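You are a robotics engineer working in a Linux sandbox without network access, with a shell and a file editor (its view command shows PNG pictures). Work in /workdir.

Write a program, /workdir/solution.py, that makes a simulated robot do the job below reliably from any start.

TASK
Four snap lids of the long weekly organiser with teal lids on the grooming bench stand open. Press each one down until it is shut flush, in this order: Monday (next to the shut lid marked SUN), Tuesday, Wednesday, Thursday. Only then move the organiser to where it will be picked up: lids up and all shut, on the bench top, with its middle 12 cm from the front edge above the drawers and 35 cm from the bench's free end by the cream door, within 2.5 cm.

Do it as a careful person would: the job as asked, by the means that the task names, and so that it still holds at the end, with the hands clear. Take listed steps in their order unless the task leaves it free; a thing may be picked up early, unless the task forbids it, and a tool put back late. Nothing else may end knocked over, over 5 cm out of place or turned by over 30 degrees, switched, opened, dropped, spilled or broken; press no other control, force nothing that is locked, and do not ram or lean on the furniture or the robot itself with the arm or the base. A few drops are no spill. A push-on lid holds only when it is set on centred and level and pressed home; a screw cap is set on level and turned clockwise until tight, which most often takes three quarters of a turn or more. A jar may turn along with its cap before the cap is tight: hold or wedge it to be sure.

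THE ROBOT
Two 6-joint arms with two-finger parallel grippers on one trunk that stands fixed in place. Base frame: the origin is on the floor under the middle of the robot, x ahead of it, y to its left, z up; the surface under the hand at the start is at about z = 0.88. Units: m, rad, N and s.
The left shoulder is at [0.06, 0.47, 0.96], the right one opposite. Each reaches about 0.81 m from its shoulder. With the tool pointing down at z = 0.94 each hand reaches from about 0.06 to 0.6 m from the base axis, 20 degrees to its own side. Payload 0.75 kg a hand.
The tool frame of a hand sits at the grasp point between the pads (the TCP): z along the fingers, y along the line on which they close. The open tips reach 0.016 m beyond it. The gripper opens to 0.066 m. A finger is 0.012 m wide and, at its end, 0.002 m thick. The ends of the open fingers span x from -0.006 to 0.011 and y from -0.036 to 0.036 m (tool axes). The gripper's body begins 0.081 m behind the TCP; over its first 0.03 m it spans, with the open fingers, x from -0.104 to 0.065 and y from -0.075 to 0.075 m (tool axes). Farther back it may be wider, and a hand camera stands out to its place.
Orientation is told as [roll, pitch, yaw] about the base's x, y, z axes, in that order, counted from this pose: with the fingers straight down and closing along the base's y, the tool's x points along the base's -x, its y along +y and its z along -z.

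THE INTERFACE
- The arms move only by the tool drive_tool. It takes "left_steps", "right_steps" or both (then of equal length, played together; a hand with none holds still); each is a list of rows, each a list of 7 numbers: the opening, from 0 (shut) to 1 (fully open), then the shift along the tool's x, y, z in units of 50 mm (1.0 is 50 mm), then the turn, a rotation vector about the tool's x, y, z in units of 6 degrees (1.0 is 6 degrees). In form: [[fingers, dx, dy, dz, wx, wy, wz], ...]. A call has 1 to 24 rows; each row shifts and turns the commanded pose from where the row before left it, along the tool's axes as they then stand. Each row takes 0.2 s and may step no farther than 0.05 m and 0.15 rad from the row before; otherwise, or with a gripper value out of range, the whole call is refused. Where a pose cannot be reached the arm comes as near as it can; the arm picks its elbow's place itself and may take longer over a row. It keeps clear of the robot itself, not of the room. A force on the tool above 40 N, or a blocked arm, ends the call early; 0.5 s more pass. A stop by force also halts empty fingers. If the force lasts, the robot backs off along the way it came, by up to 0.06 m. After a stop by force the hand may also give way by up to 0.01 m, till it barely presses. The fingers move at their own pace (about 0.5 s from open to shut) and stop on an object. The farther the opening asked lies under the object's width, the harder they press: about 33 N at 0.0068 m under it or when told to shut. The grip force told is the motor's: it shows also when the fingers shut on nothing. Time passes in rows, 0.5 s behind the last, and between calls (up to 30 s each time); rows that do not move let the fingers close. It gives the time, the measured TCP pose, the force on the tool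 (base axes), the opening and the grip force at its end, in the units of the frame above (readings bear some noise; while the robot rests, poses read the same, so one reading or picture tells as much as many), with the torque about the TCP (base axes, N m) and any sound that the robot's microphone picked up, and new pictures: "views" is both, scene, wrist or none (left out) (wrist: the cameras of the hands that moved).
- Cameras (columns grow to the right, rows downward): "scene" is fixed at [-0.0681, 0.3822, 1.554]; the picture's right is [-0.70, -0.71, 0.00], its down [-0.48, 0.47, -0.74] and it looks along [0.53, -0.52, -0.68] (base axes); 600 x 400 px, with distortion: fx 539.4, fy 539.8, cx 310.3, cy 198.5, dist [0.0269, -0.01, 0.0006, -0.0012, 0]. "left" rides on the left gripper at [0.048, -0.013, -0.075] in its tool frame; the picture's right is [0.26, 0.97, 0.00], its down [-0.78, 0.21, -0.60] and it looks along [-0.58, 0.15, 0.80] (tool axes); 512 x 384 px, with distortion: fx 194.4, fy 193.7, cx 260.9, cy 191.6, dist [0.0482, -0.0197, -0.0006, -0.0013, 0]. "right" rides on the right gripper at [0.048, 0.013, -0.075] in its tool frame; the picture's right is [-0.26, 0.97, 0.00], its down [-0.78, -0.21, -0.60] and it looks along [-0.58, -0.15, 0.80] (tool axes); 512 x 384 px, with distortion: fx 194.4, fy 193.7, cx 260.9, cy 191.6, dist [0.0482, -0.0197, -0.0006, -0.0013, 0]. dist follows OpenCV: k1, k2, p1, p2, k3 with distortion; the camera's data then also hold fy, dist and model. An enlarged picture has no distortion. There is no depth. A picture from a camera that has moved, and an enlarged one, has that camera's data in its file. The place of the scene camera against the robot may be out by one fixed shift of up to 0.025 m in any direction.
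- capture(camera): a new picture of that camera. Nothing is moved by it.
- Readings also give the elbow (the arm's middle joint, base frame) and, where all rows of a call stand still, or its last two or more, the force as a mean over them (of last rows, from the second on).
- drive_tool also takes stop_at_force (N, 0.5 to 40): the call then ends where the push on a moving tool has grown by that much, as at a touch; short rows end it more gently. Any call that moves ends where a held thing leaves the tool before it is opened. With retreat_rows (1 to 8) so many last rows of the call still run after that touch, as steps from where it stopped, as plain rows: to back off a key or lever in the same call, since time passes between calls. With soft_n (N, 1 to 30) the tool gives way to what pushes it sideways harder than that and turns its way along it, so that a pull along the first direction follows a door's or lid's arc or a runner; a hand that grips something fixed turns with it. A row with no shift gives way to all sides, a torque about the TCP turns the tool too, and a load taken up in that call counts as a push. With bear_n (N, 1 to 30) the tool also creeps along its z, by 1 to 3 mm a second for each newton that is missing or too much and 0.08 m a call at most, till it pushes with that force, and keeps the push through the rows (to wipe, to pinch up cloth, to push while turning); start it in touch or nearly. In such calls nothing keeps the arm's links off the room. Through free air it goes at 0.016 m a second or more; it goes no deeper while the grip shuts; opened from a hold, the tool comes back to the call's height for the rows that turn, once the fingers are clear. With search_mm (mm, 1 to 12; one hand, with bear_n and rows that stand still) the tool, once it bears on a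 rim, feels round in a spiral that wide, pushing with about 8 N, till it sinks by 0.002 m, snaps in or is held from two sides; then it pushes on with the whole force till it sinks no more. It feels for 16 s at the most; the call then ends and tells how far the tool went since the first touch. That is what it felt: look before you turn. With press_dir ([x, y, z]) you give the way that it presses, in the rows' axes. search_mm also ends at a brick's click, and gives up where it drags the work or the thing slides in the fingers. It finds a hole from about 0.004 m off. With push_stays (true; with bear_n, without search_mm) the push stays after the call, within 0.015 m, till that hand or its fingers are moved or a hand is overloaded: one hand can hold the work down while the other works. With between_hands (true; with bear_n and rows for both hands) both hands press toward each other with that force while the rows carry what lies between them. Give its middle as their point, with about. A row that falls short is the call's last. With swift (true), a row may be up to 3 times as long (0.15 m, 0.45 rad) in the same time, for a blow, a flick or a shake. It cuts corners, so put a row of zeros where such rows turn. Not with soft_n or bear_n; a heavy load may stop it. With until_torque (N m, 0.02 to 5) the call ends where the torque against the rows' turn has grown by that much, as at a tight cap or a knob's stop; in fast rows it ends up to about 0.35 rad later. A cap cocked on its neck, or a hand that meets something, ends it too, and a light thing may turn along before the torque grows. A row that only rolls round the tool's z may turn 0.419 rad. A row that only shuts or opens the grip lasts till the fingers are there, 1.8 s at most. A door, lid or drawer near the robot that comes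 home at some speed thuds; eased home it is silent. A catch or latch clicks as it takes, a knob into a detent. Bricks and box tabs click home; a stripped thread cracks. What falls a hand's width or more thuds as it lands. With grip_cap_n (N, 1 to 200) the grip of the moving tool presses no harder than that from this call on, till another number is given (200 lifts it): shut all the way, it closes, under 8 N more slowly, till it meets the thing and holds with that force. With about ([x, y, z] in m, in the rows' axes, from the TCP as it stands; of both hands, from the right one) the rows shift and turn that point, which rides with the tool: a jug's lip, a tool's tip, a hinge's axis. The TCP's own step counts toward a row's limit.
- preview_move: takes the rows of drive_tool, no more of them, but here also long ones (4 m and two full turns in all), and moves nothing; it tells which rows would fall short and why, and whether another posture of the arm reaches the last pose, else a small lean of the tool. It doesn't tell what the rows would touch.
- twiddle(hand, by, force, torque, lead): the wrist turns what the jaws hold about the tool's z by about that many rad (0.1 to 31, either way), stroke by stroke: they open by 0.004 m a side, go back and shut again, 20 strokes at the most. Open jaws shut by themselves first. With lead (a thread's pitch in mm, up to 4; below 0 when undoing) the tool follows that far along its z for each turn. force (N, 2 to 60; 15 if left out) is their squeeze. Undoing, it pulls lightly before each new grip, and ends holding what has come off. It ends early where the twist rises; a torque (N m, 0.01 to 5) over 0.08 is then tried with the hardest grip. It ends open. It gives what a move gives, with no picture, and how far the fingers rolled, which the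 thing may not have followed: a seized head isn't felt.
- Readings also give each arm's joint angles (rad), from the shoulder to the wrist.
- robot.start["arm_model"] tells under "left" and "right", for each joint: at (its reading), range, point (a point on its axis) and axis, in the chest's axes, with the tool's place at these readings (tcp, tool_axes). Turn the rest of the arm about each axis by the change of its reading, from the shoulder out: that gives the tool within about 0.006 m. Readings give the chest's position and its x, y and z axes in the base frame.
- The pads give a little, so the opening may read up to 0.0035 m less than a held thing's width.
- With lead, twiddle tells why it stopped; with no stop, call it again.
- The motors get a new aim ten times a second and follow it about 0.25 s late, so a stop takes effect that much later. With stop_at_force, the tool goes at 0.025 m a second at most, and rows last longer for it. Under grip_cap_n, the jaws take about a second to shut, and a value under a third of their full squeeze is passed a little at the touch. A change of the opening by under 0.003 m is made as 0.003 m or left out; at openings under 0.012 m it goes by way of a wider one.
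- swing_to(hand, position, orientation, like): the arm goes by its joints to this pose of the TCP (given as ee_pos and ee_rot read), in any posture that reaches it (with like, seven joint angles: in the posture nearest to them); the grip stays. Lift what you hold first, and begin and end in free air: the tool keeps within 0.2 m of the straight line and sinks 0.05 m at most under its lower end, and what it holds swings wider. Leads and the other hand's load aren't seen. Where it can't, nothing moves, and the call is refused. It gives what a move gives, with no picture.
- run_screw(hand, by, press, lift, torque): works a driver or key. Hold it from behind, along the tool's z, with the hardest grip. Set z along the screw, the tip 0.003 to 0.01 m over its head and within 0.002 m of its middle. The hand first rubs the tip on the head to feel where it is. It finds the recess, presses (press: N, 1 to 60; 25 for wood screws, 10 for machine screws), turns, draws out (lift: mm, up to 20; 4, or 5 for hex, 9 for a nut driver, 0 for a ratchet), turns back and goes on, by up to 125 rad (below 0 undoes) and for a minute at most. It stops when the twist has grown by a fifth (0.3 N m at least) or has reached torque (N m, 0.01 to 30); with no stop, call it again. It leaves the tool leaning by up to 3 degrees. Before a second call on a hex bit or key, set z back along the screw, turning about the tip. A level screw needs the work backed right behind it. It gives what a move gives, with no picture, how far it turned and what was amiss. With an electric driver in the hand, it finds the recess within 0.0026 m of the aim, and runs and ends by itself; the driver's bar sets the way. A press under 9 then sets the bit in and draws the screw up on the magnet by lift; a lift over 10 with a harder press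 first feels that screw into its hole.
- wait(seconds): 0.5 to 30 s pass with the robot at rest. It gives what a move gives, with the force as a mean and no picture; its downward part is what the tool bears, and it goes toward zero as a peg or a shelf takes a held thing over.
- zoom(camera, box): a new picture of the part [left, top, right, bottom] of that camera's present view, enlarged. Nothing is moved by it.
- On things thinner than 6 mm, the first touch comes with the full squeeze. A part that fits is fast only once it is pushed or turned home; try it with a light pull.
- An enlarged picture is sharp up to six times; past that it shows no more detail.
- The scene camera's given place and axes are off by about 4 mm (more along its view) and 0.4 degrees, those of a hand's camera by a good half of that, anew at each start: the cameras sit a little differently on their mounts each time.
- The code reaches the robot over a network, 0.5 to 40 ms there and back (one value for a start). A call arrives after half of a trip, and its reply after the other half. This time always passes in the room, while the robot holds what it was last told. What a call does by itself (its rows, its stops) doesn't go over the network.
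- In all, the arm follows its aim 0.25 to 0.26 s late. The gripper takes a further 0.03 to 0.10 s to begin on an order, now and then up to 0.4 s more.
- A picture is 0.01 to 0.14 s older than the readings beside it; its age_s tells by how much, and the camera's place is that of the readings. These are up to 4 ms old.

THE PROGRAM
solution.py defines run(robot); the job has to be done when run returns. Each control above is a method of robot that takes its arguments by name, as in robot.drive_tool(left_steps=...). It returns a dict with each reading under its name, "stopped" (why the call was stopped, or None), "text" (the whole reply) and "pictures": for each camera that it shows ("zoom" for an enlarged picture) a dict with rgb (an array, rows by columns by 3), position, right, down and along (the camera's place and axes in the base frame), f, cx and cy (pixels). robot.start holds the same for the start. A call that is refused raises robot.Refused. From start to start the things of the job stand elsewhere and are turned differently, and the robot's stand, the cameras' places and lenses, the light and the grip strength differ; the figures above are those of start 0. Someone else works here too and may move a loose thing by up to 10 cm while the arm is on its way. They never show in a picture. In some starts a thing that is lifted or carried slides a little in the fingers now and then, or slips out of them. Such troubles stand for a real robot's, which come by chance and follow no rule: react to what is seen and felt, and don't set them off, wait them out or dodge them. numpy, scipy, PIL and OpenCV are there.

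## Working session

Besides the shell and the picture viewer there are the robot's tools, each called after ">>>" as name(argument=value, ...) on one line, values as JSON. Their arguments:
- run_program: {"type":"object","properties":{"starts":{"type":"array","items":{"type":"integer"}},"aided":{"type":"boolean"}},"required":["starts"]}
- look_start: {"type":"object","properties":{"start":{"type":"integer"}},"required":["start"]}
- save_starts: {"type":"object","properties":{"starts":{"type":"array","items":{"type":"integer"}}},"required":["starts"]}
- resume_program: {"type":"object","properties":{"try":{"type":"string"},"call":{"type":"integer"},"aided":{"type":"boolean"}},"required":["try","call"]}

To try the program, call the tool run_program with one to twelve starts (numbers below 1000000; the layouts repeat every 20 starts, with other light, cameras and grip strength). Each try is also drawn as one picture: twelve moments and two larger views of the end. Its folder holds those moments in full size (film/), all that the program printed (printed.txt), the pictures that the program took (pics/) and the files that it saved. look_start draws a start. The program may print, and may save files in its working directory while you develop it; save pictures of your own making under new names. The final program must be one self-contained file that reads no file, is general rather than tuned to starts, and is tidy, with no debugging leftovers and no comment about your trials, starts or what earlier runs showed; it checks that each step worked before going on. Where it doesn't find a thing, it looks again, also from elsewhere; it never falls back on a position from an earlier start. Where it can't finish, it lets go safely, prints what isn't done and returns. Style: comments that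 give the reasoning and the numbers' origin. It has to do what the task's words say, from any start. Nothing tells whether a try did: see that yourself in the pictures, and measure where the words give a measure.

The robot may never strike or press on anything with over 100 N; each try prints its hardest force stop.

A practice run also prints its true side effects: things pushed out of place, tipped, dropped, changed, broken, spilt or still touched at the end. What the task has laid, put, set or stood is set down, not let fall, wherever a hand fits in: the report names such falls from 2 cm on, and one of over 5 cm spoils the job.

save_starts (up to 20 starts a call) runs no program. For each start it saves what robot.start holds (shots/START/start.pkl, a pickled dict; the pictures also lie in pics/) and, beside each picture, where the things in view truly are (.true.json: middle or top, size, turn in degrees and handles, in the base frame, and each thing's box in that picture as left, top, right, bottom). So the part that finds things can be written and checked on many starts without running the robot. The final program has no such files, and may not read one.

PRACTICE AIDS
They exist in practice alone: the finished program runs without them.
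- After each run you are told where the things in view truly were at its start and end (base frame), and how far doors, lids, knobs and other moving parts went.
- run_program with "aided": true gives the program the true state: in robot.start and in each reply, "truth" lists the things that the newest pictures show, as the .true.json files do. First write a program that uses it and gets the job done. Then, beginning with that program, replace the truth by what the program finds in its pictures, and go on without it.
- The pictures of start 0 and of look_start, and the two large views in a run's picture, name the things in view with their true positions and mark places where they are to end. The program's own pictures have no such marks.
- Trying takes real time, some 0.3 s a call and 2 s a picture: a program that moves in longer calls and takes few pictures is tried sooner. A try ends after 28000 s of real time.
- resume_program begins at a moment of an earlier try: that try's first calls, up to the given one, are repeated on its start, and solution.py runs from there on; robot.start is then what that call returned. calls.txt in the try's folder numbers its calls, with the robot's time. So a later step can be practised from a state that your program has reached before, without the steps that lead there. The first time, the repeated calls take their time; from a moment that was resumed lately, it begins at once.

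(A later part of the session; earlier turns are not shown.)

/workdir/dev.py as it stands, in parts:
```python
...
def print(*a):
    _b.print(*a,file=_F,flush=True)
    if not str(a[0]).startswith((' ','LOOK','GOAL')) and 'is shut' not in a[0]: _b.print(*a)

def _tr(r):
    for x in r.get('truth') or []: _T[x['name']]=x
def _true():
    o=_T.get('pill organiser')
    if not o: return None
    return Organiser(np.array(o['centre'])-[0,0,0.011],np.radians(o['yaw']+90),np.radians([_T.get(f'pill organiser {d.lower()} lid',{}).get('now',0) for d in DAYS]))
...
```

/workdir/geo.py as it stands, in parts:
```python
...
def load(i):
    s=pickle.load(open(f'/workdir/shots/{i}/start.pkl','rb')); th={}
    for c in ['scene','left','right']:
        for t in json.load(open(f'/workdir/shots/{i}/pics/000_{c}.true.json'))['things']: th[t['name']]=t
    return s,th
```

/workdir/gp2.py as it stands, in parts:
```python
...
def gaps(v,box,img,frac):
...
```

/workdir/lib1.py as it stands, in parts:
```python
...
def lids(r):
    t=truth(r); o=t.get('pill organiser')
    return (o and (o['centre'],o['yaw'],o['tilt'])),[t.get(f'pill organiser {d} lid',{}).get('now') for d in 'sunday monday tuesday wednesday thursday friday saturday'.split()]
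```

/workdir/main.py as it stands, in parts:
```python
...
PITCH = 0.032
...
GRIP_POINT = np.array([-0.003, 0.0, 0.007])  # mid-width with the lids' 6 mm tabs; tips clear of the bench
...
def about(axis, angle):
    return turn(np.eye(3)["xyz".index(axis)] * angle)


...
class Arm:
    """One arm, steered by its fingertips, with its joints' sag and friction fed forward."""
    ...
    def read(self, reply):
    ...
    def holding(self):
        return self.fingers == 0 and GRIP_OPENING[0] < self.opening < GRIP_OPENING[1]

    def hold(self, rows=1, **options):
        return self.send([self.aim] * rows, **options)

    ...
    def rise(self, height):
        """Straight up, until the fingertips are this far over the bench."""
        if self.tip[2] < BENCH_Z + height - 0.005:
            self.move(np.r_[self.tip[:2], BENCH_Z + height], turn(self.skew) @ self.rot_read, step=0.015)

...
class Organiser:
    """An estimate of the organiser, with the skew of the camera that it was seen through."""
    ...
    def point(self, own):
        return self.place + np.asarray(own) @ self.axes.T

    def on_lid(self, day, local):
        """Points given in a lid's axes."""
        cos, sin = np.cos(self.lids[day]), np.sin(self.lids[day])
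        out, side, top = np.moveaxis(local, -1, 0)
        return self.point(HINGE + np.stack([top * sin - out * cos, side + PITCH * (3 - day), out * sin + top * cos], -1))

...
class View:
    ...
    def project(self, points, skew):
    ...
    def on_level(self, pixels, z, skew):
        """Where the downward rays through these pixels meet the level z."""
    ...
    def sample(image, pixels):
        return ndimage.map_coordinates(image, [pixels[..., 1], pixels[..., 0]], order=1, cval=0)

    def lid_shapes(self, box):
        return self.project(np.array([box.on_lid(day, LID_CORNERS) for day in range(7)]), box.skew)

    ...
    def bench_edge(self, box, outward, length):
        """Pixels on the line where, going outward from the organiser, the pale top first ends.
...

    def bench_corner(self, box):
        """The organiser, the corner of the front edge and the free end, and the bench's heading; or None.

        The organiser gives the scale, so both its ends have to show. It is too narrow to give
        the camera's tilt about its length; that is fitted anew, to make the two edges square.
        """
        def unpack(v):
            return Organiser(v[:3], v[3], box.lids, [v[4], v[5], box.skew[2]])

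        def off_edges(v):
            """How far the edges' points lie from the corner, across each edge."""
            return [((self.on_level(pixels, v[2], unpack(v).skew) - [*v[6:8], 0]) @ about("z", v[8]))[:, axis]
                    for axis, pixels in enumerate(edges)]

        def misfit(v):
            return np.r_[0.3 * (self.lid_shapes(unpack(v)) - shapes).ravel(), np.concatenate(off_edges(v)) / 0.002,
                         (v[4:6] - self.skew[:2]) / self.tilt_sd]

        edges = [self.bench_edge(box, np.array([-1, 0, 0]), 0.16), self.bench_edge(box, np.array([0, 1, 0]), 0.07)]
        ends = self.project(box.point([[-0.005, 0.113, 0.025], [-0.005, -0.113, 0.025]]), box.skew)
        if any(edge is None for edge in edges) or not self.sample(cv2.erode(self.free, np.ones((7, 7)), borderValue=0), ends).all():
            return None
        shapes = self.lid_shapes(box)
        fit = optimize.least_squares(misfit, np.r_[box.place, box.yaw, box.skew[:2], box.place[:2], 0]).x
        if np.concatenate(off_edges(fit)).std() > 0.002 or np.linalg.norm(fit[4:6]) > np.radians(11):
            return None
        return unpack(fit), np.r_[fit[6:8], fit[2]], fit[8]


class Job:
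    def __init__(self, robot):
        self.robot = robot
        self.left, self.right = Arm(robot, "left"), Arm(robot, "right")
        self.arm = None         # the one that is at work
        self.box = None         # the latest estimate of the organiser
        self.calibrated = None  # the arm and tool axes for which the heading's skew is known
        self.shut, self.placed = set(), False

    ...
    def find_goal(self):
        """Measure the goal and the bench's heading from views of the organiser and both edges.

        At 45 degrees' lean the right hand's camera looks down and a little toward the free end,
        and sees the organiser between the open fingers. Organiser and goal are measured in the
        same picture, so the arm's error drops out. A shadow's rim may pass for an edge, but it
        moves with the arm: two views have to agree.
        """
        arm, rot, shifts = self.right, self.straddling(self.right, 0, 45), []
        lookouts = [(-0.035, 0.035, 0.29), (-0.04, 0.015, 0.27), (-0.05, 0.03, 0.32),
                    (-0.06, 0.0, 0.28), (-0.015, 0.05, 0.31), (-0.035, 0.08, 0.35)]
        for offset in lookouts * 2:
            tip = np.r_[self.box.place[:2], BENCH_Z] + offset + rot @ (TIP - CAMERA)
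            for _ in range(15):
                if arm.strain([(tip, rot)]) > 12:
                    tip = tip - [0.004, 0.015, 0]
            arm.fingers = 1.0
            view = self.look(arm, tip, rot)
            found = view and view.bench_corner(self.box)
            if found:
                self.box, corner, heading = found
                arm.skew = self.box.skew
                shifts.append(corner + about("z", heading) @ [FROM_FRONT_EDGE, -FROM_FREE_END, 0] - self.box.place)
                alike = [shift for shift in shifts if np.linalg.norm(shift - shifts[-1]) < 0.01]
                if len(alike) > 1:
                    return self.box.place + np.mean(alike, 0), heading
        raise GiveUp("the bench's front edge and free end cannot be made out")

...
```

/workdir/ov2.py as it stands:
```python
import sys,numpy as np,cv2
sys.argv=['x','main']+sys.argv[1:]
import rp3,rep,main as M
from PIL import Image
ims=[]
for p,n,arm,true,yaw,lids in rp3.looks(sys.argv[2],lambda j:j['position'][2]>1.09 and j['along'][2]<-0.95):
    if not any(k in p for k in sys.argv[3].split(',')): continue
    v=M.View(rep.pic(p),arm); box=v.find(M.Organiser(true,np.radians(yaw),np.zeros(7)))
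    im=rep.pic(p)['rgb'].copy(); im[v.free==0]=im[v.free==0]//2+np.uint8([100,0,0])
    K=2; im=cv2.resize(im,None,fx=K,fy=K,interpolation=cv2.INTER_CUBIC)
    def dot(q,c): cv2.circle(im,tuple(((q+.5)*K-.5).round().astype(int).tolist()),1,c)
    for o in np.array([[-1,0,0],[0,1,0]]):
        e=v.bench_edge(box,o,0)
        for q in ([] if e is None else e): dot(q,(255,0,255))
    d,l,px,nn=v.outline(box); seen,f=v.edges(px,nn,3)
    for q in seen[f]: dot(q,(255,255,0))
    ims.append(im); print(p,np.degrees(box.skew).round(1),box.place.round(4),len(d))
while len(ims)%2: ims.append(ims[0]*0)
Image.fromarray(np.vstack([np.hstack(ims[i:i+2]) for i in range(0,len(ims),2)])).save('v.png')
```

```bash
cd /workdir && python - <<'E'
s=open('main.py').read()
a=s.index("    def bench_corner(self, box):"); b=s.index("class Job:")
new='''    def gaps(self, box):
        """The gaps between the shut lids that are in view: lid, place on it, and the pixel where it shows."""
        out, across = np.meshgrid(np.linspace(0.010, 0.044, 9), np.linspace(-0.006, 0.006, 25), indexing="ij")
        patch, found = np.dstack([out, PITCH / 2 + across, np.full_like(out, 0.002)]), []
        for day in range(1, 7):
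            pixels = self.project(box.on_lid(day, patch), box.skew)
            clear = self.sample(self.free, pixels).all(1)
            if clear.sum() >= 3:
                teal = np.median(self.sample(self.teal, pixels[clear]), 0)
                dip = np.linspace(teal[:3].mean(), teal[-3:].mean(), len(teal)) - teal
                weight = np.maximum(dip - 0.4 * dip.max(), 0) + 1e-9
                found.append([day, *patch[clear].mean((0, 1)), *weight @ pixels[clear].mean(0) / weight.sum()])
        found = np.reshape(found, (-1, 6))
        return found[:, 0].astype(int), found[:, 1:4], found[:, 4:]

    def bench_corner(self, box):
        """The organiser, the corner of the front edge and the free end, and the bench's heading; or None.

        The row of lids is the ruler: its gaps give the scale and the camera's tilt along it. It is
        too narrow to give the tilt across it; that comes from making the two edges square.
        """
        def unpack(v):
            return Organiser(v[:3], v[3], box.lids, [v[4], v[5], box.skew[2]])

        def off_edges(v):
            """How far the edges' points lie from the corner, across each edge."""
            return np.concatenate([((self.on_level(pixels, v[2], unpack(v).skew) - [*v[6:8], 0]) @ about("z", v[8]))[:, axis]
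                                   for axis, pixels in enumerate(edges)])

        def misfit(v):
            """Each part over its error: 3 px for a lid's corner, 0.2 px for a gap, 2 mm for an edge's point."""
            one = unpack(v)
            off_gaps = (self.project(one.on_lid(days, local), one.skew) - seen) @ row / np.linalg.norm(row)
            return np.r_[(self.lid_shapes(one) - shapes).ravel() / 3, off_gaps / 0.2, off_edges(v) / 0.002,
                         (v[4:6] - self.skew[:2]) / self.tilt_sd]

        edges = [self.bench_edge(box, np.array([-1, 0, 0]), 0.16), self.bench_edge(box, np.array([0, 1, 0]), 0.07)]
        days, local, seen = self.gaps(box)
        if any(edge is None for edge in edges) or len(days) < 6:
            return None
        shapes, row = self.lid_shapes(box), seen[0] - seen[-1]
        fit = optimize.least_squares(misfit, np.r_[box.place, box.yaw, box.skew[:2], box.place[:2], 0]).x
        if off_edges(fit).std() > 0.002 or np.linalg.norm(fit[4:6]) > np.radians(11):
            return None
        return unpack(fit), np.r_[fit[6:8], fit[2]], fit[8]


'''
s=s[:a]+new+s[b:]
open('main.py','w').write(s)
E
OMP_NUM_THREADS=1 python rp3.py main '011_*,012_*,014_*' '[(0,0)]'; python ov2.py '014_*,011_start10' 't108/pics/083,t108/pics/085,t209/pics/069,t10/pics/100'
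```

```text
90
(0, 0) fail 2 mean [ 1.1 -1.  -0.5 -0.  -4.2  0.5] sd [2.2 1.4 1.9 1.  4.9 0.5] max [12.4  6.   7.9  3.2 14.4  2.2]
011_start10/pics/100_right.png [-0. -6.]
012_start28/pics/128_right.png [nan nan]
014_start108/pics/083_right.png [12. -1.]
014_start108/pics/085_right.png [nan nan]
014_start209/pics/069_right.png [-6.  1.]
runs/011_start10/pics/100_right.png [ 5.7  3.8 -2.7] [ 0.3434 -0.1903  0.8653] 106
runs/014_start108/pics/083_right.png [ 1.2 -0.4  1.8] [ 0.4263 -0.0249  0.8795] 103
runs/014_start108/pics/085_right.png [ 0.3 -1.4  1.8] [ 0.4289 -0.0289  0.8818] 95
runs/014_start209/pics/069_right.png [-1.4 -1.5  1.1] [ 0.4376 -0.1718  0.8821] 91
```

View /workdir/v.png

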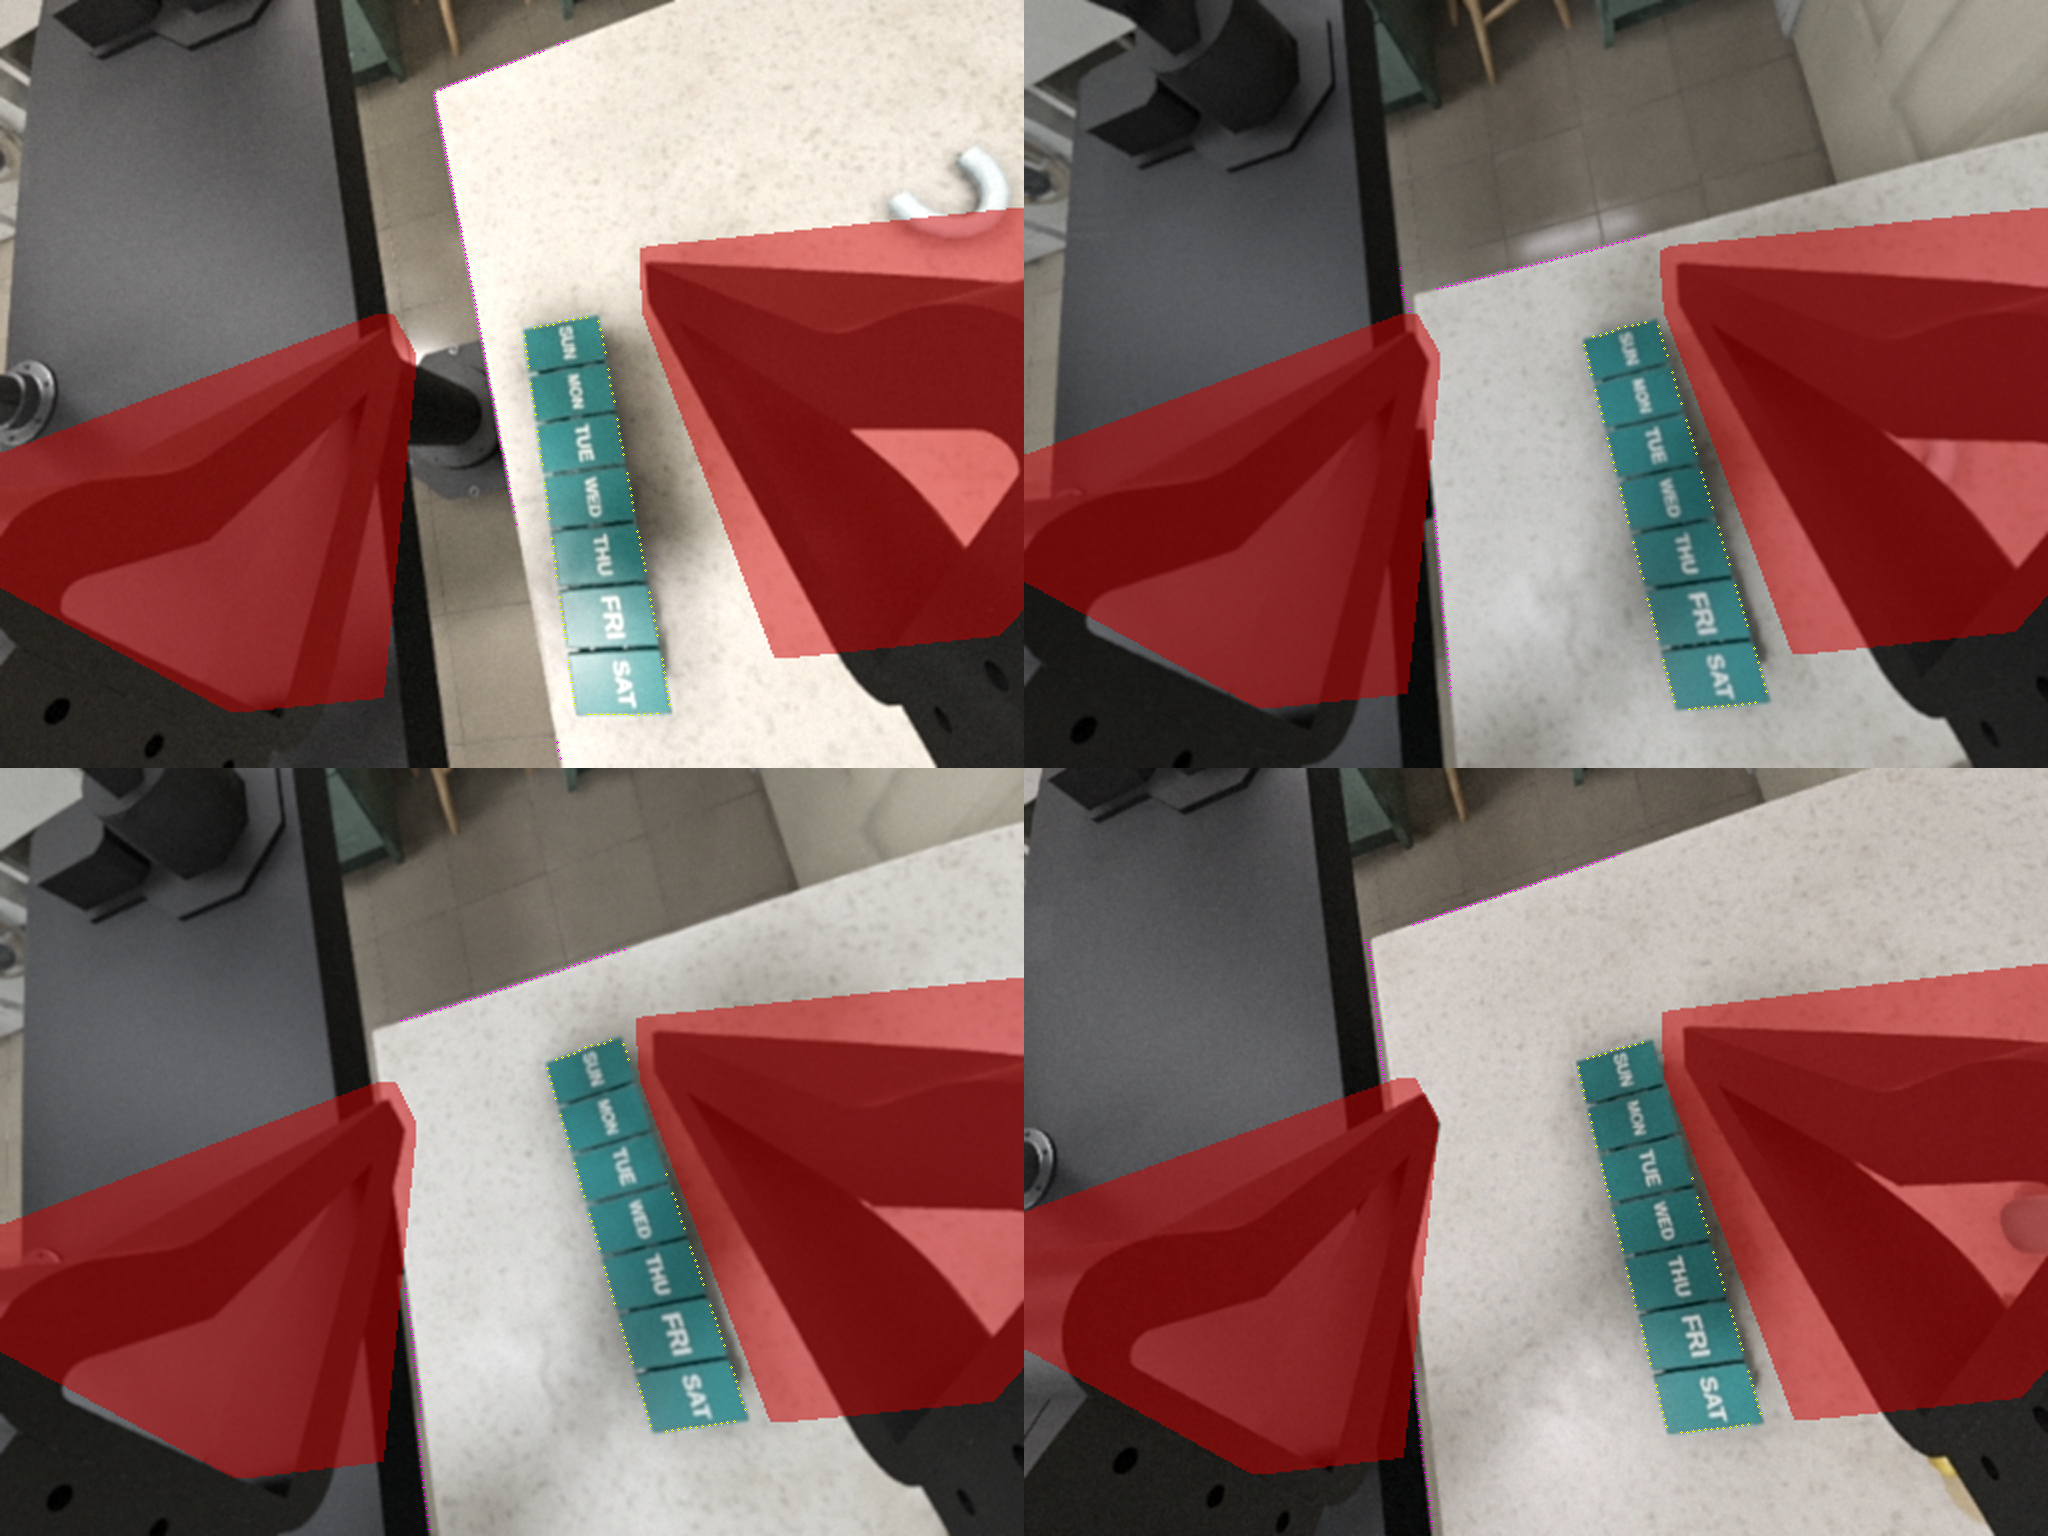

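```bash
cd /workdir && python - <<'E'
s=open('main.py').read()
old=s[s.index("        lookouts = [(-0.035"):s.index("        for offset in lookouts * 2:")]
new='''        # The camera's place from the organiser; the first two have it and the front edge between the fingers.
        lookouts = [(-0.05, 0.03, 0.32), (-0.05, 0.04, 0.29), (-0.035, 0.035, 0.31),
                    (-0.06, 0.0, 0.28), (-0.015, 0.05, 0.31), (-0.035, 0.08, 0.35)]
'''
s=s.replace(old,new)
open('main.py','w').write(s)
E
cat > dev2.py <<'E'

# ---- dev: displace the organiser with the right hand, leave the job's estimate stale ----
import os as _os, re as _re
# start -> (moment, dx, dy, dyaw deg); moment: lid day, 'goal', 'carry', 'check', 'slip'
SCEN=eval(open('/workdir/scen.txt').read()) if 0 else __SCEN__
def _shove(job,dx,dy,dyaw):
    stale,cal,sk,was=job.box,job.calibrated,job.right.skew.copy(),job.arm
    stale=Organiser(stale.place,stale.yaw,stale.lids.copy(),stale.skew)
    goal=job.box.place+[dx,dy,0]
    off=-0.08 if job.box.lids.max()>0.3 else 0
    job.grip_stance=lambda g,h:(job.right,GRIP_POINT+[0,off,0],25,g)
    print(' SHOVE begin'); _carry(job,goal,job.box.yaw+np.radians(dyaw)); del job.grip_stance
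    job.right.rise(0.14)
    job.box,job.calibrated=stale,cal
    if cal and cal[0] is job.right: job.right.skew=sk
    print(' SHOVE end')
_S={}
def _due(job,when):
    if _S and _S['s'][0]==when and not _S.get('done'):
        _S['done']=True; _shove(job,*_S['s'][1:])
_sl=Job.shut_lid
def _sl2(s,day): _due(s,day); _sl(s,day)
Job.shut_lid=_sl2
_fg2=Job.find_goal
def _fg3(s): _due(s,'goal'); return _fg2(s)
Job.find_goal=_fg3
_carry=Job.carry
def _c2(s,g,h): _due(s,'carry'); _carry(s,g,h)
Job.carry=_c2
_cl=Job.check_lids
def _cl2(s): _due(s,'check'); _cl(s)
Job.check_lids=_cl2
_mv2=Arm.move
def _m2(s,tips,rot,**k):
    if _S and _S['s'][0]=='slip' and not _S.get('done') and s.holding() and k.get('step')==0.01:
        _S['done']=True; mid=(s.tip+np.asarray(tips))/2; _mv2(s,mid,rot,**k)
        s.fingers=1.0; s.hold(4); _mv2(s,s.tip+[0,0,0.035],rot); s.fingers=0.0; s.hold(5); print(' SLIPPED')
        return True
    return _mv2(s,tips,rot,**k)
Arm.move=_m2
_run2=run
def run(robot):
    _tr(robot.start); key=round(_true().place[1],3)
    _S['s']=SCEN[min(SCEN,key=lambda k:abs(k-key))]; print('scenario',_S['s'])
    _run2(robot)
E
cat > mk2.py <<'E'
import sys
open('solution.py','w').write(open('main.py').read()+open('dev.py').read()+open('dev2.py').read().replace("eval(open('/workdir/scen.txt').read()) if 0 else __SCEN__",sys.argv[1]))
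E
for n in 0 1 2 3 4 5 6 7 8 9 10 11 12 13 14 15 16 17 18 19; do python - <<E
import json,glob
f=glob.glob('shots/$n/**/*scene*.true.json',recursive=True)
j=json.load(open(f[0])); j=j if isinstance(j,list) else j.get('things',j)
o=[x for x in j if x['name']=='pill organiser'][0]; print($n,o['centre'][:2],end='; ')
E
done
```

```text
0 [0.399, 0.08]; 1 [0.469, -0.082]; 2 [0.415, -0.03]; 3 [0.415, -0.13]; 4 [0.411, -0.031]; 5 [0.424, -0.015]; 6 [0.453, -0.022]; 7 [0.462, 0.015]; 8 [0.422, -0.032]; 9 [0.426, -0.174]; 10 [0.454, -0.108]; 11 [0.443, -0.147]; 12 [0.427, -0.079]; 13 [0.429, -0.115]; 14 [0.405, 0.0]; 15 [0.394, -0.008]; 16 [0.449, -0.135]; 17 [0.409, -0.041]; 18 [0.413, -0.1]; 19 [0.391, -0.005]; 
```

```bash
cd /workdir && python mk2.py "{0.08:(2,-0.05,0.05,25),-0.147:(1,0.05,-0.07,-25),0.015:('carry',0.03,0.07,20),-0.13:('check',-0.03,-0.08,-30),-0.079:('slip',),-0.1:(4,-0.07,-0.07,15)}" && python -c "import ast;ast.parse(open('/workdir/solution.py').read())"
```

```text
(no output)
```

>>> run_program(starts=[700,711,707,703,712,718], aided=true)

```text
start 700: the program ran to its end; ended at 307 s after 206 calls; force stops 0; side effects: none; picture: runs/015_start700/film.png
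truly, at the start (base frame, m): pill organiser monday lid middle [0.416, 0.144, 0.928], turned to 75.0 degrees (shut 0.0, open 120.0); pill organiser tuesday lid middle [0.416, 0.112, 0.928], turned to 75.0 degrees (shut 0.0, open 120.0); pill organiser wednesday lid middle [0.416, 0.08, 0.928], turned to 75.0 degrees (shut 0.0, open 120.0); pill organiser thursday lid middle [0.416, 0.048, 0.928], turned to 75.0 degrees (shut 0.0, open 120.0); pill organiser middle [0.399, 0.08, 0.891], turned -90.0 degrees; pill organiser sunday lid middle [0.396, 0.176, 0.904], turned to -0.0 degrees (shut 0.0, open 120.0); pill organiser saturday lid middle [0.396, -0.016, 0.904], turned to -0.0 degrees (shut 0.0, open 120.0); pill organiser friday lid middle [0.396, 0.016, 0.904], turned to -0.0 degrees (shut 0.0, open 120.0); night guard middle [0.555, 0.061, 0.886], turned -160.0 degrees; electric toothbrush button middle [0.603, -0.025, 0.978], slid to -0.0 (shut 0.0, open 0.003); battery tester test button middle [0.556, -0.152, 0.899], slid to -0.0 (shut 0.0, open 0.003); toothbrush head middle [0.616, -0.025, 1.073], turned -90.0 degrees; dental drawer middle [0.445, -0.054, 0.752], slid to 0.0 (shut 0.0, open 0.39); battery tester middle [0.58, -0.13, 0.894], turned -90.0 degrees; electric toothbrush middle [0.62, -0.025, 0.966], turned -90.0 degrees; white aa cell middle [0.55, -0.232, 0.887], turned -175.0 degrees
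truly, at the end (base frame, m): pill organiser monday lid middle [0.367, -0.036, 0.904], turned to -0.0 degrees (shut 0.0, open 120.0); pill organiser tuesday lid middle [0.367, -0.068, 0.904], turned to -0.0 degrees (shut 0.0, open 120.0); pill organiser wednesday lid middle [0.367, -0.1, 0.904], turned to -0.0 degrees (shut 0.0, open 120.0); pill organiser thursday lid middle [0.367, -0.132, 0.904], turned to -0.0 degrees (shut 0.0, open 120.0); pill organiser middle [0.37, -0.1, 0.891], turned -90.0 degrees; grooming bench top [0.55, -0.968, 0.88], turned -180.0 degrees; yellow wax tablet middle [0.55, -0.54, 0.886], turned -180.0 degrees; pink wax tablet middle [0.55, -0.49, 0.886], turned -180.0 degrees; gel pot cap middle [0.54, -0.65, 0.898], turned -90.0 degrees; yellow wax tablet middle [0.55, -0.44, 0.886], turned -180.0 degrees; red gel pot middle [0.54, -0.65, 0.89], turned -90.0 degrees; pill organiser saturday lid middle [0.367, -0.196, 0.904], turned to -0.0 degrees (shut 0.0, open 120.0); nails drawer middle [0.445, -0.663, 0.752], slid to 0.0 (shut 0.0, open 0.39); gel brush middle [0.55, -0.76, 0.884], turned -85.0 degrees; wax warmer dial middle [0.648, -0.472, 0.916], turned to 0.0 degrees (shut 0.0, open 180.0); pill organiser friday lid middle [0.367, -0.164, 0.904], turned to -0.0 degrees (shut 0.0, open 120.0)
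truly, parts that move: pill organiser monday lid turns from 0 (shut) to 120 (open) degrees: 75 at the start, -0 to 75 on the way, -0 at the end; pill organiser tuesday lid turns from 0 (shut) to 120 (open) degrees: 75 at the start, 0 to 75 on the way, -0 at the end; pill organiser wednesday lid turns from 0 (shut) to 120 (open) degrees: 75 at the start, -0 to 75 on the way, -0 at the end; pill organiser thursday lid turns from 0 (shut) to 120 (open) degrees: 75 at the start, -0 to 75 on the way, -0 at the end; pill organiser sunday lid turns from 0 (shut) to 120 (open) degrees: -0 at the start, -0 to -0 on the way, -0 at the end; pill organiser saturday lid turns from 0 (shut) to 120 (open) degrees: -0 at the start, -0 to -0 on the way, -0 at the end; pill organiser friday lid turns from 0 (shut) to 120 (open) degrees: -0 at the start, -0 to -0 on the way, -0 at the end; electric toothbrush button slides from 0 (shut) to 3 (open) mm: -0 at the start, -0 to -0 on the way, -0 at the end
scenario (2, -0.05, 0.05, 25)
the organiser stands 4 mm from its place, all lids shut

start 711: the program ran to its end; ended at 166 s after 123 calls; force stops 0; side effects: none; picture: runs/015_start711/film.png
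truly, at the start (base frame, m): pill organiser monday lid middle [0.46, -0.083, 0.928], turned to 75.0 degrees (shut 0.0, open 120.0); pill organiser tuesday lid middle [0.46, -0.115, 0.928], turned to 75.0 degrees (shut 0.0, open 120.0); pill organiser wednesday lid middle [0.46, -0.147, 0.928], turned to 75.0 degrees (shut 0.0, open 120.0); pill organiser thursday lid middle [0.46, -0.179, 0.928], turned to 75.0 degrees (shut 0.0, open 120.0); pill organiser middle [0.443, -0.147, 0.891], turned -90.0 degrees; pill organiser sunday lid middle [0.44, -0.051, 0.904], turned to -0.0 degrees (shut 0.0, open 120.0); pill organiser saturday lid middle [0.44, -0.243, 0.904], turned to -0.0 degrees (shut 0.0, open 120.0); pill organiser friday lid middle [0.44, -0.211, 0.904], turned to -0.0 degrees (shut 0.0, open 120.0); toothbrush head middle [0.666, -0.19, 1.073], turned -90.0 degrees; battery tester test button middle [0.606, -0.302, 0.899], slid to -0.0 (shut 0.0, open 0.003); electric toothbrush button middle [0.653, -0.19, 0.978], slid to -0.0 (shut 0.0, open 0.003); night guard middle [0.605, -0.104, 0.886], turned -160.0 degrees; white aa cell middle [0.6, -0.382, 0.887], turned -175.0 degrees; battery tester middle [0.63, -0.28, 0.894], turned -90.0 degrees; green aa cell middle [0.6, -0.408, 0.887], turned -178.0 degrees; electric toothbrush middle [0.67, -0.19, 0.966], turned -90.0 degrees
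truly, at the end (base frame, m): pill organiser monday lid middle [0.419, -0.192, 0.904], turned to -0.0 degrees (shut 0.0, open 120.0); pill organiser tuesday lid middle [0.419, -0.224, 0.904], turned to -0.0 degrees (shut 0.0, open 120.0); pill organiser wednesday lid middle [0.418, -0.256, 0.904], turned to -0.0 degrees (shut 0.0, open 120.0); pill organiser thursday lid middle [0.418, -0.288, 0.904], turned to -0.0 degrees (shut 0.0, open 120.0); pill organiser middle [0.421, -0.256, 0.891], turned -91.0 degrees; grooming bench top [0.6, -1.118, 0.88], turned 180.0 degrees; pill organiser saturday lid middle [0.417, -0.352, 0.904], turned to -0.0 degrees (shut 0.0, open 120.0); pill organiser friday lid middle [0.418, -0.32, 0.904], turned to -0.0 degrees (shut 0.0, open 120.0); green aa cell middle [0.6, -0.46, 0.887], turned 176.0 degrees; yellow wax tablet middle [0.6, -0.59, 0.886], turned 180.0 degrees; white aa cell middle [0.6, -0.434, 0.887], turned 179.0 degrees; green aa cell middle [0.6, -0.408, 0.887], turned -178.0 degrees; pink wax tablet middle [0.6, -0.64, 0.886], turned 180.0 degrees; white aa cell middle [0.6, -0.382, 0.887], turned -175.0 degrees; yellow wax tablet middle [0.6, -0.69, 0.886], turned 180.0 degrees; pill organiser sunday lid middle [0.419, -0.16, 0.904], turned to -0.0 degrees (shut 0.0, open 120.0)
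truly, parts that move: pill organiser monday lid turns from 0 (shut) to 120 (open) degrees: 75 at the start, -0 to 75 on the way, -0 at the end; pill organiser tuesday lid turns from 0 (shut) to 120 (open) degrees: 75 at the start, -0 to 75 on the way, -0 at the end; pill organiser wednesday lid turns from 0 (shut) to 120 (open) degrees: 75 at the start, -0 to 75 on the way, -0 at the end; pill organiser thursday lid turns from 0 (shut) to 120 (open) degrees: 75 at the start, -0 to 75 on the way, -0 at the end; pill organiser sunday lid turns from 0 (shut) to 120 (open) degrees: -0 at the start, -0 to -0 on the way, -0 at the end; pill organiser saturday lid turns from 0 (shut) to 120 (open) degrees: -0 at the start, -0 to -0 on the way, -0 at the end; pill organiser friday lid turns from 0 (shut) to 120 (open) degrees: -0 at the start, -0 to -0 on the way, -0 at the end; battery tester test button slides from 0 (shut) to 3 (open) mm: -0 at the start, -0 to -0 on the way, -0 at the end
scenario (1, 0.05, -0.07, -25)
the organiser stands 4 mm from its place, all lids shut

start 707: the program ran to its end; ended at 160 s after 121 calls; force stops 0; side effects: none; picture: runs/015_start707/film.png
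truly, at the start (base frame, m): pill organiser monday lid middle [0.479, 0.079, 0.928], turned to 75.0 degrees (shut 0.0, open 120.0); pill organiser tuesday lid middle [0.479, 0.047, 0.928], turned to 75.0 degrees (shut 0.0, open 120.0); pill organiser wednesday lid middle [0.479, 0.015, 0.928], turned to 75.0 degrees (shut 0.0, open 120.0); pill organiser thursday lid middle [0.479, -0.017, 0.928], turned to 75.0 degrees (shut 0.0, open 120.0); pill organiser middle [0.462, 0.015, 0.891], turned -90.0 degrees; pill organiser saturday lid middle [0.459, -0.081, 0.904], turned to -0.0 degrees (shut 0.0, open 120.0); pill organiser sunday lid middle [0.459, 0.111, 0.904], turned to -0.0 degrees (shut 0.0, open 120.0); pill organiser friday lid middle [0.459, -0.049, 0.904], turned to -0.0 degrees (shut 0.0, open 120.0); battery tester test button middle [0.606, -0.202, 0.899], slid to -0.0 (shut 0.0, open 0.003); electric toothbrush button middle [0.653, -0.094, 0.978], slid to -0.0 (shut 0.0, open 0.003); toothbrush head middle [0.666, -0.094, 1.073], turned -90.0 degrees; night guard middle [0.605, -0.008, 0.886], turned -160.0 degrees; dental drawer middle [0.495, -0.105, 0.752], slid to 0.0 (shut 0.0, open 0.39); battery tester middle [0.63, -0.18, 0.894], turned -90.0 degrees; white aa cell middle [0.6, -0.282, 0.887], turned -175.0 degrees; electric toothbrush middle [0.67, -0.094, 0.966], turned -90.0 degrees
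truly, at the end (base frame, m): pill organiser monday lid middle [0.423, -0.087, 0.904], turned to -0.0 degrees (shut 0.0, open 120.0); pill organiser tuesday lid middle [0.422, -0.119, 0.904], turned to -0.0 degrees (shut 0.0, open 120.0); pill organiser wednesday lid middle [0.422, -0.151, 0.904], turned to -0.0 degrees (shut 0.0, open 120.0); pill organiser thursday lid middle [0.421, -0.183, 0.904], turned to -0.0 degrees (shut 0.0, open 120.0); pill organiser middle [0.425, -0.151, 0.891], turned -91.0 degrees; pill organiser saturday lid middle [0.419, -0.247, 0.904], turned to -0.0 degrees (shut 0.0, open 120.0); pink wax tablet middle [0.6, -0.54, 0.886], turned 180.0 degrees; yellow wax tablet middle [0.6, -0.49, 0.886], turned 180.0 degrees; pill organiser friday lid middle [0.42, -0.215, 0.904], turned to -0.0 degrees (shut 0.0, open 120.0); yellow wax tablet middle [0.6, -0.59, 0.886], turned 180.0 degrees; gel pot cap middle [0.59, -0.7, 0.898], turned -90.0 degrees; green aa cell middle [0.6, -0.36, 0.887], turned 176.0 degrees; red gel pot middle [0.59, -0.7, 0.89], turned -90.0 degrees; white aa cell middle [0.6, -0.334, 0.887], turned 179.0 degrees; green aa cell middle [0.6, -0.308, 0.887], turned -178.0 degrees; white aa cell middle [0.6, -0.282, 0.887], turned -175.0 degrees
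truly, parts that move: pill organiser monday lid turns from 0 (shut) to 120 (open) degrees: 75 at the start, 0 to 75 on the way, -0 at the end; pill organiser tuesday lid turns from 0 (shut) to 120 (open) degrees: 75 at the start, -0 to 75 on the way, -0 at the end; pill organiser wednesday lid turns from 0 (shut) to 120 (open) degrees: 75 at the start, 0 to 75 on the way, -0 at the end; pill organiser thursday lid turns from 0 (shut) to 120 (open) degrees: 75 at the start, -0 to 75 on the way, -0 at the end; pill organiser saturday lid turns from 0 (shut) to 120 (open) degrees: -0 at the start, -0 to -0 on the way, -0 at the end; pill organiser sunday lid turns from 0 (shut) to 120 (open) degrees: -0 at the start, -0 to -0 on the way, -0 at the end; pill organiser friday lid turns from 0 (shut) to 120 (open) degrees: -0 at the start, -0 to -0 on the way, -0 at the end; battery tester test button slides from 0 (shut) to 3 (open) mm: -0 at the start, -0 to -0 on the way, -0 at the end
scenario ('carry', 0.03, 0.07, 20)
the organiser stands 4 mm from its place, all lids shut

start 703: the program ran to its end; ended at 238 s after 180 calls; force stops 0; side effects: none; picture: runs/015_start703/film.png
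truly, at the start (base frame, m): pill organiser monday lid middle [0.432, -0.066, 0.928], turned to 75.0 degrees (shut 0.0, open 120.0); pill organiser tuesday lid middle [0.432, -0.098, 0.928], turned to 75.0 degrees (shut 0.0, open 120.0); pill organiser wednesday lid middle [0.432, -0.13, 0.928], turned to 75.0 degrees (shut 0.0, open 120.0); pill organiser thursday lid middle [0.432, -0.162, 0.928], turned to 75.0 degrees (shut 0.0, open 120.0); pill organiser middle [0.415, -0.13, 0.891], turned -90.0 degrees; pill organiser saturday lid middle [0.412, -0.226, 0.904], turned to -0.0 degrees (shut 0.0, open 120.0); pill organiser friday lid middle [0.412, -0.194, 0.904], turned to -0.0 degrees (shut 0.0, open 120.0); pill organiser sunday lid middle [0.412, -0.034, 0.904], turned to -0.0 degrees (shut 0.0, open 120.0); white aa cell middle [0.55, -0.332, 0.887], turned -175.0 degrees; green aa cell middle [0.55, -0.358, 0.887], turned -178.0 degrees; battery tester test button middle [0.556, -0.252, 0.899], slid to -0.0 (shut 0.0, open 0.003); white aa cell middle [0.55, -0.384, 0.887], turned 179.0 degrees; green aa cell middle [0.55, -0.41, 0.887], turned 176.0 degrees; battery tester middle [0.58, -0.23, 0.894], turned -90.0 degrees; tester bay spring middle [0.604, -0.205, 0.904], slid to -0.0 (shut 0.0, open 0.003); toothbrush head middle [0.616, -0.132, 1.073], turned -90.0 degrees
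truly, at the end (base frame, m): pill organiser monday lid middle [0.372, -0.136, 0.904], turned to -0.0 degrees (shut 0.0, open 120.0); pill organiser tuesday lid middle [0.371, -0.168, 0.904], turned to -0.0 degrees (shut 0.0, open 120.0); pill organiser wednesday lid middle [0.371, -0.2, 0.904], turned to -0.0 degrees (shut 0.0, open 120.0); pill organiser thursday lid middle [0.371, -0.232, 0.904], turned to -0.0 degrees (shut 0.0, open 120.0); pill organiser middle [0.374, -0.2, 0.891], turned -90.0 degrees; pill organiser saturday lid middle [0.371, -0.296, 0.904], turned to -0.0 degrees (shut 0.0, open 120.0); pill organiser friday lid middle [0.371, -0.264, 0.904], turned to -0.0 degrees (shut 0.0, open 120.0); yellow wax tablet middle [0.55, -0.54, 0.886], turned 180.0 degrees; pink wax tablet middle [0.55, -0.59, 0.886], turned 180.0 degrees; green aa cell middle [0.55, -0.41, 0.887], turned 176.0 degrees; yellow wax tablet middle [0.55, -0.64, 0.886], turned 180.0 degrees; white aa cell middle [0.55, -0.384, 0.887], turned 179.0 degrees; green aa cell middle [0.55, -0.358, 0.887], turned -178.0 degrees; white aa cell middle [0.55, -0.332, 0.887], turned -175.0 degrees; gel pot cap middle [0.54, -0.75, 0.898], turned -90.0 degrees; red gel pot middle [0.54, -0.75, 0.89], turned -90.0 degrees
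truly, parts that move: pill organiser monday lid turns from 0 (shut) to 120 (open) degrees: 75 at the start, -0 to 75 on the way, -0 at the end; pill organiser tuesday lid turns from 0 (shut) to 120 (open) degrees: 75 at the start, -0 to 75 on the way, -0 at the end; pill organiser wednesday lid turns from 0 (shut) to 120 (open) degrees: 75 at the start, 0 to 75 on the way, -0 at the end; pill organiser thursday lid turns from 0 (shut) to 120 (open) degrees: 75 at the start, 0 to 75 on the way, -0 at the end; pill organiser saturday lid turns from 0 (shut) to 120 (open) degrees: -0 at the start, -0 to -0 on the way, -0 at the end; pill organiser friday lid turns from 0 (shut) to 120 (open) degrees: -0 at the start, -0 to -0 on the way, -0 at the end; pill organiser sunday lid turns from 0 (shut) to 120 (open) degrees: -0 at the start, -0 to -0 on the way, -0 at the end; battery tester test button slides from 0 (shut) to 3 (open) mm: -0 at the start, -0 to -0 on the way, -0 at the end
scenario ('check', -0.03, -0.08, -30)
the organiser stands 4 mm from its place, all lids shut

start 712: the program ran to its end; ended at 169 s after 122 calls; force stops 0; side effects: none; picture: runs/015_start712/film.png
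truly, at the start (base frame, m): pill organiser monday lid middle [0.444, -0.015, 0.928], turned to 75.0 degrees (shut 0.0, open 120.0); pill organiser tuesday lid middle [0.444, -0.047, 0.928], turned to 75.0 degrees (shut 0.0, open 120.0); pill organiser wednesday lid middle [0.444, -0.079, 0.928], turned to 75.0 degrees (shut 0.0, open 120.0); pill organiser thursday lid middle [0.444, -0.111, 0.928], turned to 75.0 degrees (shut 0.0, open 120.0); pill organiser middle [0.427, -0.079, 0.891], turned -90.0 degrees; pill organiser saturday lid middle [0.424, -0.175, 0.904], turned to -0.0 degrees (shut 0.0, open 120.0); pill organiser friday lid middle [0.424, -0.143, 0.904], turned to -0.0 degrees (shut 0.0, open 120.0); pill organiser sunday lid middle [0.424, 0.017, 0.904], turned to -0.0 degrees (shut 0.0, open 120.0); battery tester test button middle [0.556, -0.252, 0.899], slid to -0.0 (shut 0.0, open 0.003); white aa cell middle [0.55, -0.332, 0.887], turned -175.0 degrees; battery tester middle [0.58, -0.23, 0.894], turned -90.0 degrees; green aa cell middle [0.55, -0.358, 0.887], turned -178.0 degrees; toothbrush head middle [0.616, -0.108, 1.073], turned -90.0 degrees; white aa cell middle [0.55, -0.384, 0.887], turned 179.0 degrees; electric toothbrush middle [0.62, -0.108, 0.966], turned -90.0 degrees; green aa cell middle [0.55, -0.41, 0.887], turned 176.0 degrees
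truly, at the end (base frame, m): pill organiser monday lid middle [0.363, -0.137, 0.904], turned to -0.0 degrees (shut 0.0, open 120.0); pill organiser tuesday lid middle [0.363, -0.169, 0.904], turned to -0.0 degrees (shut 0.0, open 120.0); pill organiser wednesday lid middle [0.363, -0.201, 0.904], turned to -0.0 degrees (shut 0.0, open 120.0); pill organiser thursday lid middle [0.364, -0.233, 0.904], turned to -0.0 degrees (shut 0.0, open 120.0); pill organiser middle [0.366, -0.201, 0.891], turned -90.0 degrees; pill organiser saturday lid middle [0.364, -0.297, 0.904], turned to -0.0 degrees (shut 0.0, open 120.0); pill organiser friday lid middle [0.364, -0.265, 0.904], turned to -0.0 degrees (shut 0.0, open 120.0); yellow wax tablet middle [0.55, -0.54, 0.886], turned -180.0 degrees; pink wax tablet middle [0.55, -0.59, 0.886], turned -180.0 degrees; green aa cell middle [0.55, -0.41, 0.887], turned 176.0 degrees; yellow wax tablet middle [0.55, -0.64, 0.886], turned -180.0 degrees; white aa cell middle [0.55, -0.332, 0.887], turned -175.0 degrees; gel pot cap middle [0.54, -0.75, 0.898], turned -90.0 degrees; red gel pot middle [0.54, -0.75, 0.89], turned -90.0 degrees; wax warmer dial middle [0.648, -0.572, 0.916], turned to 0.0 degrees (shut 0.0, open 180.0); battery tester test button middle [0.556, -0.252, 0.899], slid to -0.0 (shut 0.0, open 0.003)
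truly, parts that move: pill organiser monday lid turns from 0 (shut) to 120 (open) degrees: 75 at the start, -0 to 75 on the way, -0 at the end; pill organiser tuesday lid turns from 0 (shut) to 120 (open) degrees: 75 at the start, -0 to 75 on the way, -0 at the end; pill organiser wednesday lid turns from 0 (shut) to 120 (open) degrees: 75 at the start, -0 to 75 on the way, -0 at the end; pill organiser thursday lid turns from 0 (shut) to 120 (open) degrees: 75 at the start, -0 to 75 on the way, -0 at the end; pill organiser saturday lid turns from 0 (shut) to 120 (open) degrees: -0 at the start, -0 to -0 on the way, -0 at the end; pill organiser friday lid turns from 0 (shut) to 120 (open) degrees: -0 at the start, -0 to -0 on the way, -0 at the end; pill organiser sunday lid turns from 0 (shut) to 120 (open) degrees: -0 at the start, -0 to -0 on the way, -0 at the end; battery tester test button slides from 0 (shut) to 3 (open) mm: -0 at the start, -0 to -0 on the way, -0 at the end
scenario ('slip',)
the organiser stands 4 mm from its place, all lids shut

start 718: the program ran to its end; ended at 152 s after 111 calls; force stops 0; side effects: none; picture: runs/015_start718/film.png
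truly, at the start (base frame, m): pill organiser monday lid middle [0.43, -0.036, 0.928], turned to 75.0 degrees (shut 0.0, open 120.0); pill organiser tuesday lid middle [0.43, -0.068, 0.928], turned to 75.0 degrees (shut 0.0, open 120.0); pill organiser wednesday lid middle [0.43, -0.1, 0.928], turned to 75.0 degrees (shut 0.0, open 120.0); pill organiser thursday lid middle [0.43, -0.132, 0.928], turned to 75.0 degrees (shut 0.0, open 120.0); pill organiser middle [0.413, -0.1, 0.891], turned -90.0 degrees; pill organiser sunday lid middle [0.41, -0.004, 0.904], turned to -0.0 degrees (shut 0.0, open 120.0); pill organiser saturday lid middle [0.41, -0.196, 0.904], turned to -0.0 degrees (shut 0.0, open 120.0); pill organiser friday lid middle [0.41, -0.164, 0.904], turned to -0.0 degrees (shut 0.0, open 120.0); battery tester test button middle [0.556, -0.302, 0.899], slid to -0.0 (shut 0.0, open 0.003); white aa cell middle [0.55, -0.382, 0.887], turned -175.0 degrees; green aa cell middle [0.55, -0.408, 0.887], turned -178.0 degrees; toothbrush head middle [0.616, -0.177, 1.073], turned -90.0 degrees; battery tester middle [0.58, -0.28, 0.894], turned -90.0 degrees; white aa cell middle [0.55, -0.434, 0.887], turned 179.0 degrees; tester bay spring middle [0.604, -0.255, 0.904], slid to -0.0 (shut 0.0, open 0.003); green aa cell middle [0.55, -0.46, 0.887], turned 176.0 degrees
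truly, at the end (base frame, m): pill organiser monday lid middle [0.367, -0.186, 0.904], turned to -0.0 degrees (shut 0.0, open 120.0); pill organiser tuesday lid middle [0.367, -0.218, 0.904], turned to -0.0 degrees (shut 0.0, open 120.0); pill organiser wednesday lid middle [0.367, -0.25, 0.904], turned to -0.0 degrees (shut 0.0, open 120.0); pill organiser thursday lid middle [0.367, -0.282, 0.904], turned to -0.0 degrees (shut 0.0, open 120.0); pill organiser middle [0.37, -0.25, 0.891], turned -90.0 degrees; pill organiser saturday lid middle [0.367, -0.346, 0.904], turned to -0.0 degrees (shut 0.0, open 120.0); pill organiser friday lid middle [0.367, -0.314, 0.904], turned to -0.0 degrees (shut 0.0, open 120.0); green aa cell middle [0.55, -0.46, 0.887], turned 176.0 degrees; yellow wax tablet middle [0.55, -0.59, 0.886], turned -180.0 degrees; white aa cell middle [0.55, -0.434, 0.887], turned 179.0 degrees; green aa cell middle [0.55, -0.408, 0.887], turned -178.0 degrees; pink wax tablet middle [0.55, -0.64, 0.886], turned -180.0 degrees; white aa cell middle [0.55, -0.382, 0.887], turned -175.0 degrees; yellow wax tablet middle [0.55, -0.69, 0.886], turned -180.0 degrees; battery tester test button middle [0.556, -0.302, 0.899], slid to -0.0 (shut 0.0, open 0.003); wax warmer dial middle [0.648, -0.622, 0.916], turned to 0.0 degrees (shut 0.0, open 180.0)
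truly, parts that move: pill organiser monday lid turns from 0 (shut) to 120 (open) degrees: 75 at the start, -0 to 75 on the way, -0 at the end; pill organiser tuesday lid turns from 0 (shut) to 120 (open) degrees: 75 at the start, -0 to 75 on the way, -0 at the end; pill organiser wednesday lid turns from 0 (shut) to 120 (open) degrees: 75 at the start, 0 to 75 on the way, -0 at the end; pill organiser thursday lid turns from 0 (shut) to 120 (open) degrees: 75 at the start, -0 to 75 on the way, -0 at the end; pill organiser sunday lid turns from 0 (shut) to 120 (open) degrees: -0 at the start, -0 to -0 on the way, -0 at the end; pill organiser saturday lid turns from 0 (shut) to 120 (open) degrees: -0 at the start, -0 to -0 on the way, -0 at the end; pill organiser friday lid turns from 0 (shut) to 120 (open) degrees: -0 at the start, -0 to -0 on the way, -0 at the end; battery tester test button slides from 0 (shut) to 3 (open) mm: -0 at the start, -0 to -0 on the way, -0 at the end
scenario (4, -0.07, -0.07, 15)
the organiser stands 2 mm from its place, all lids shut
```

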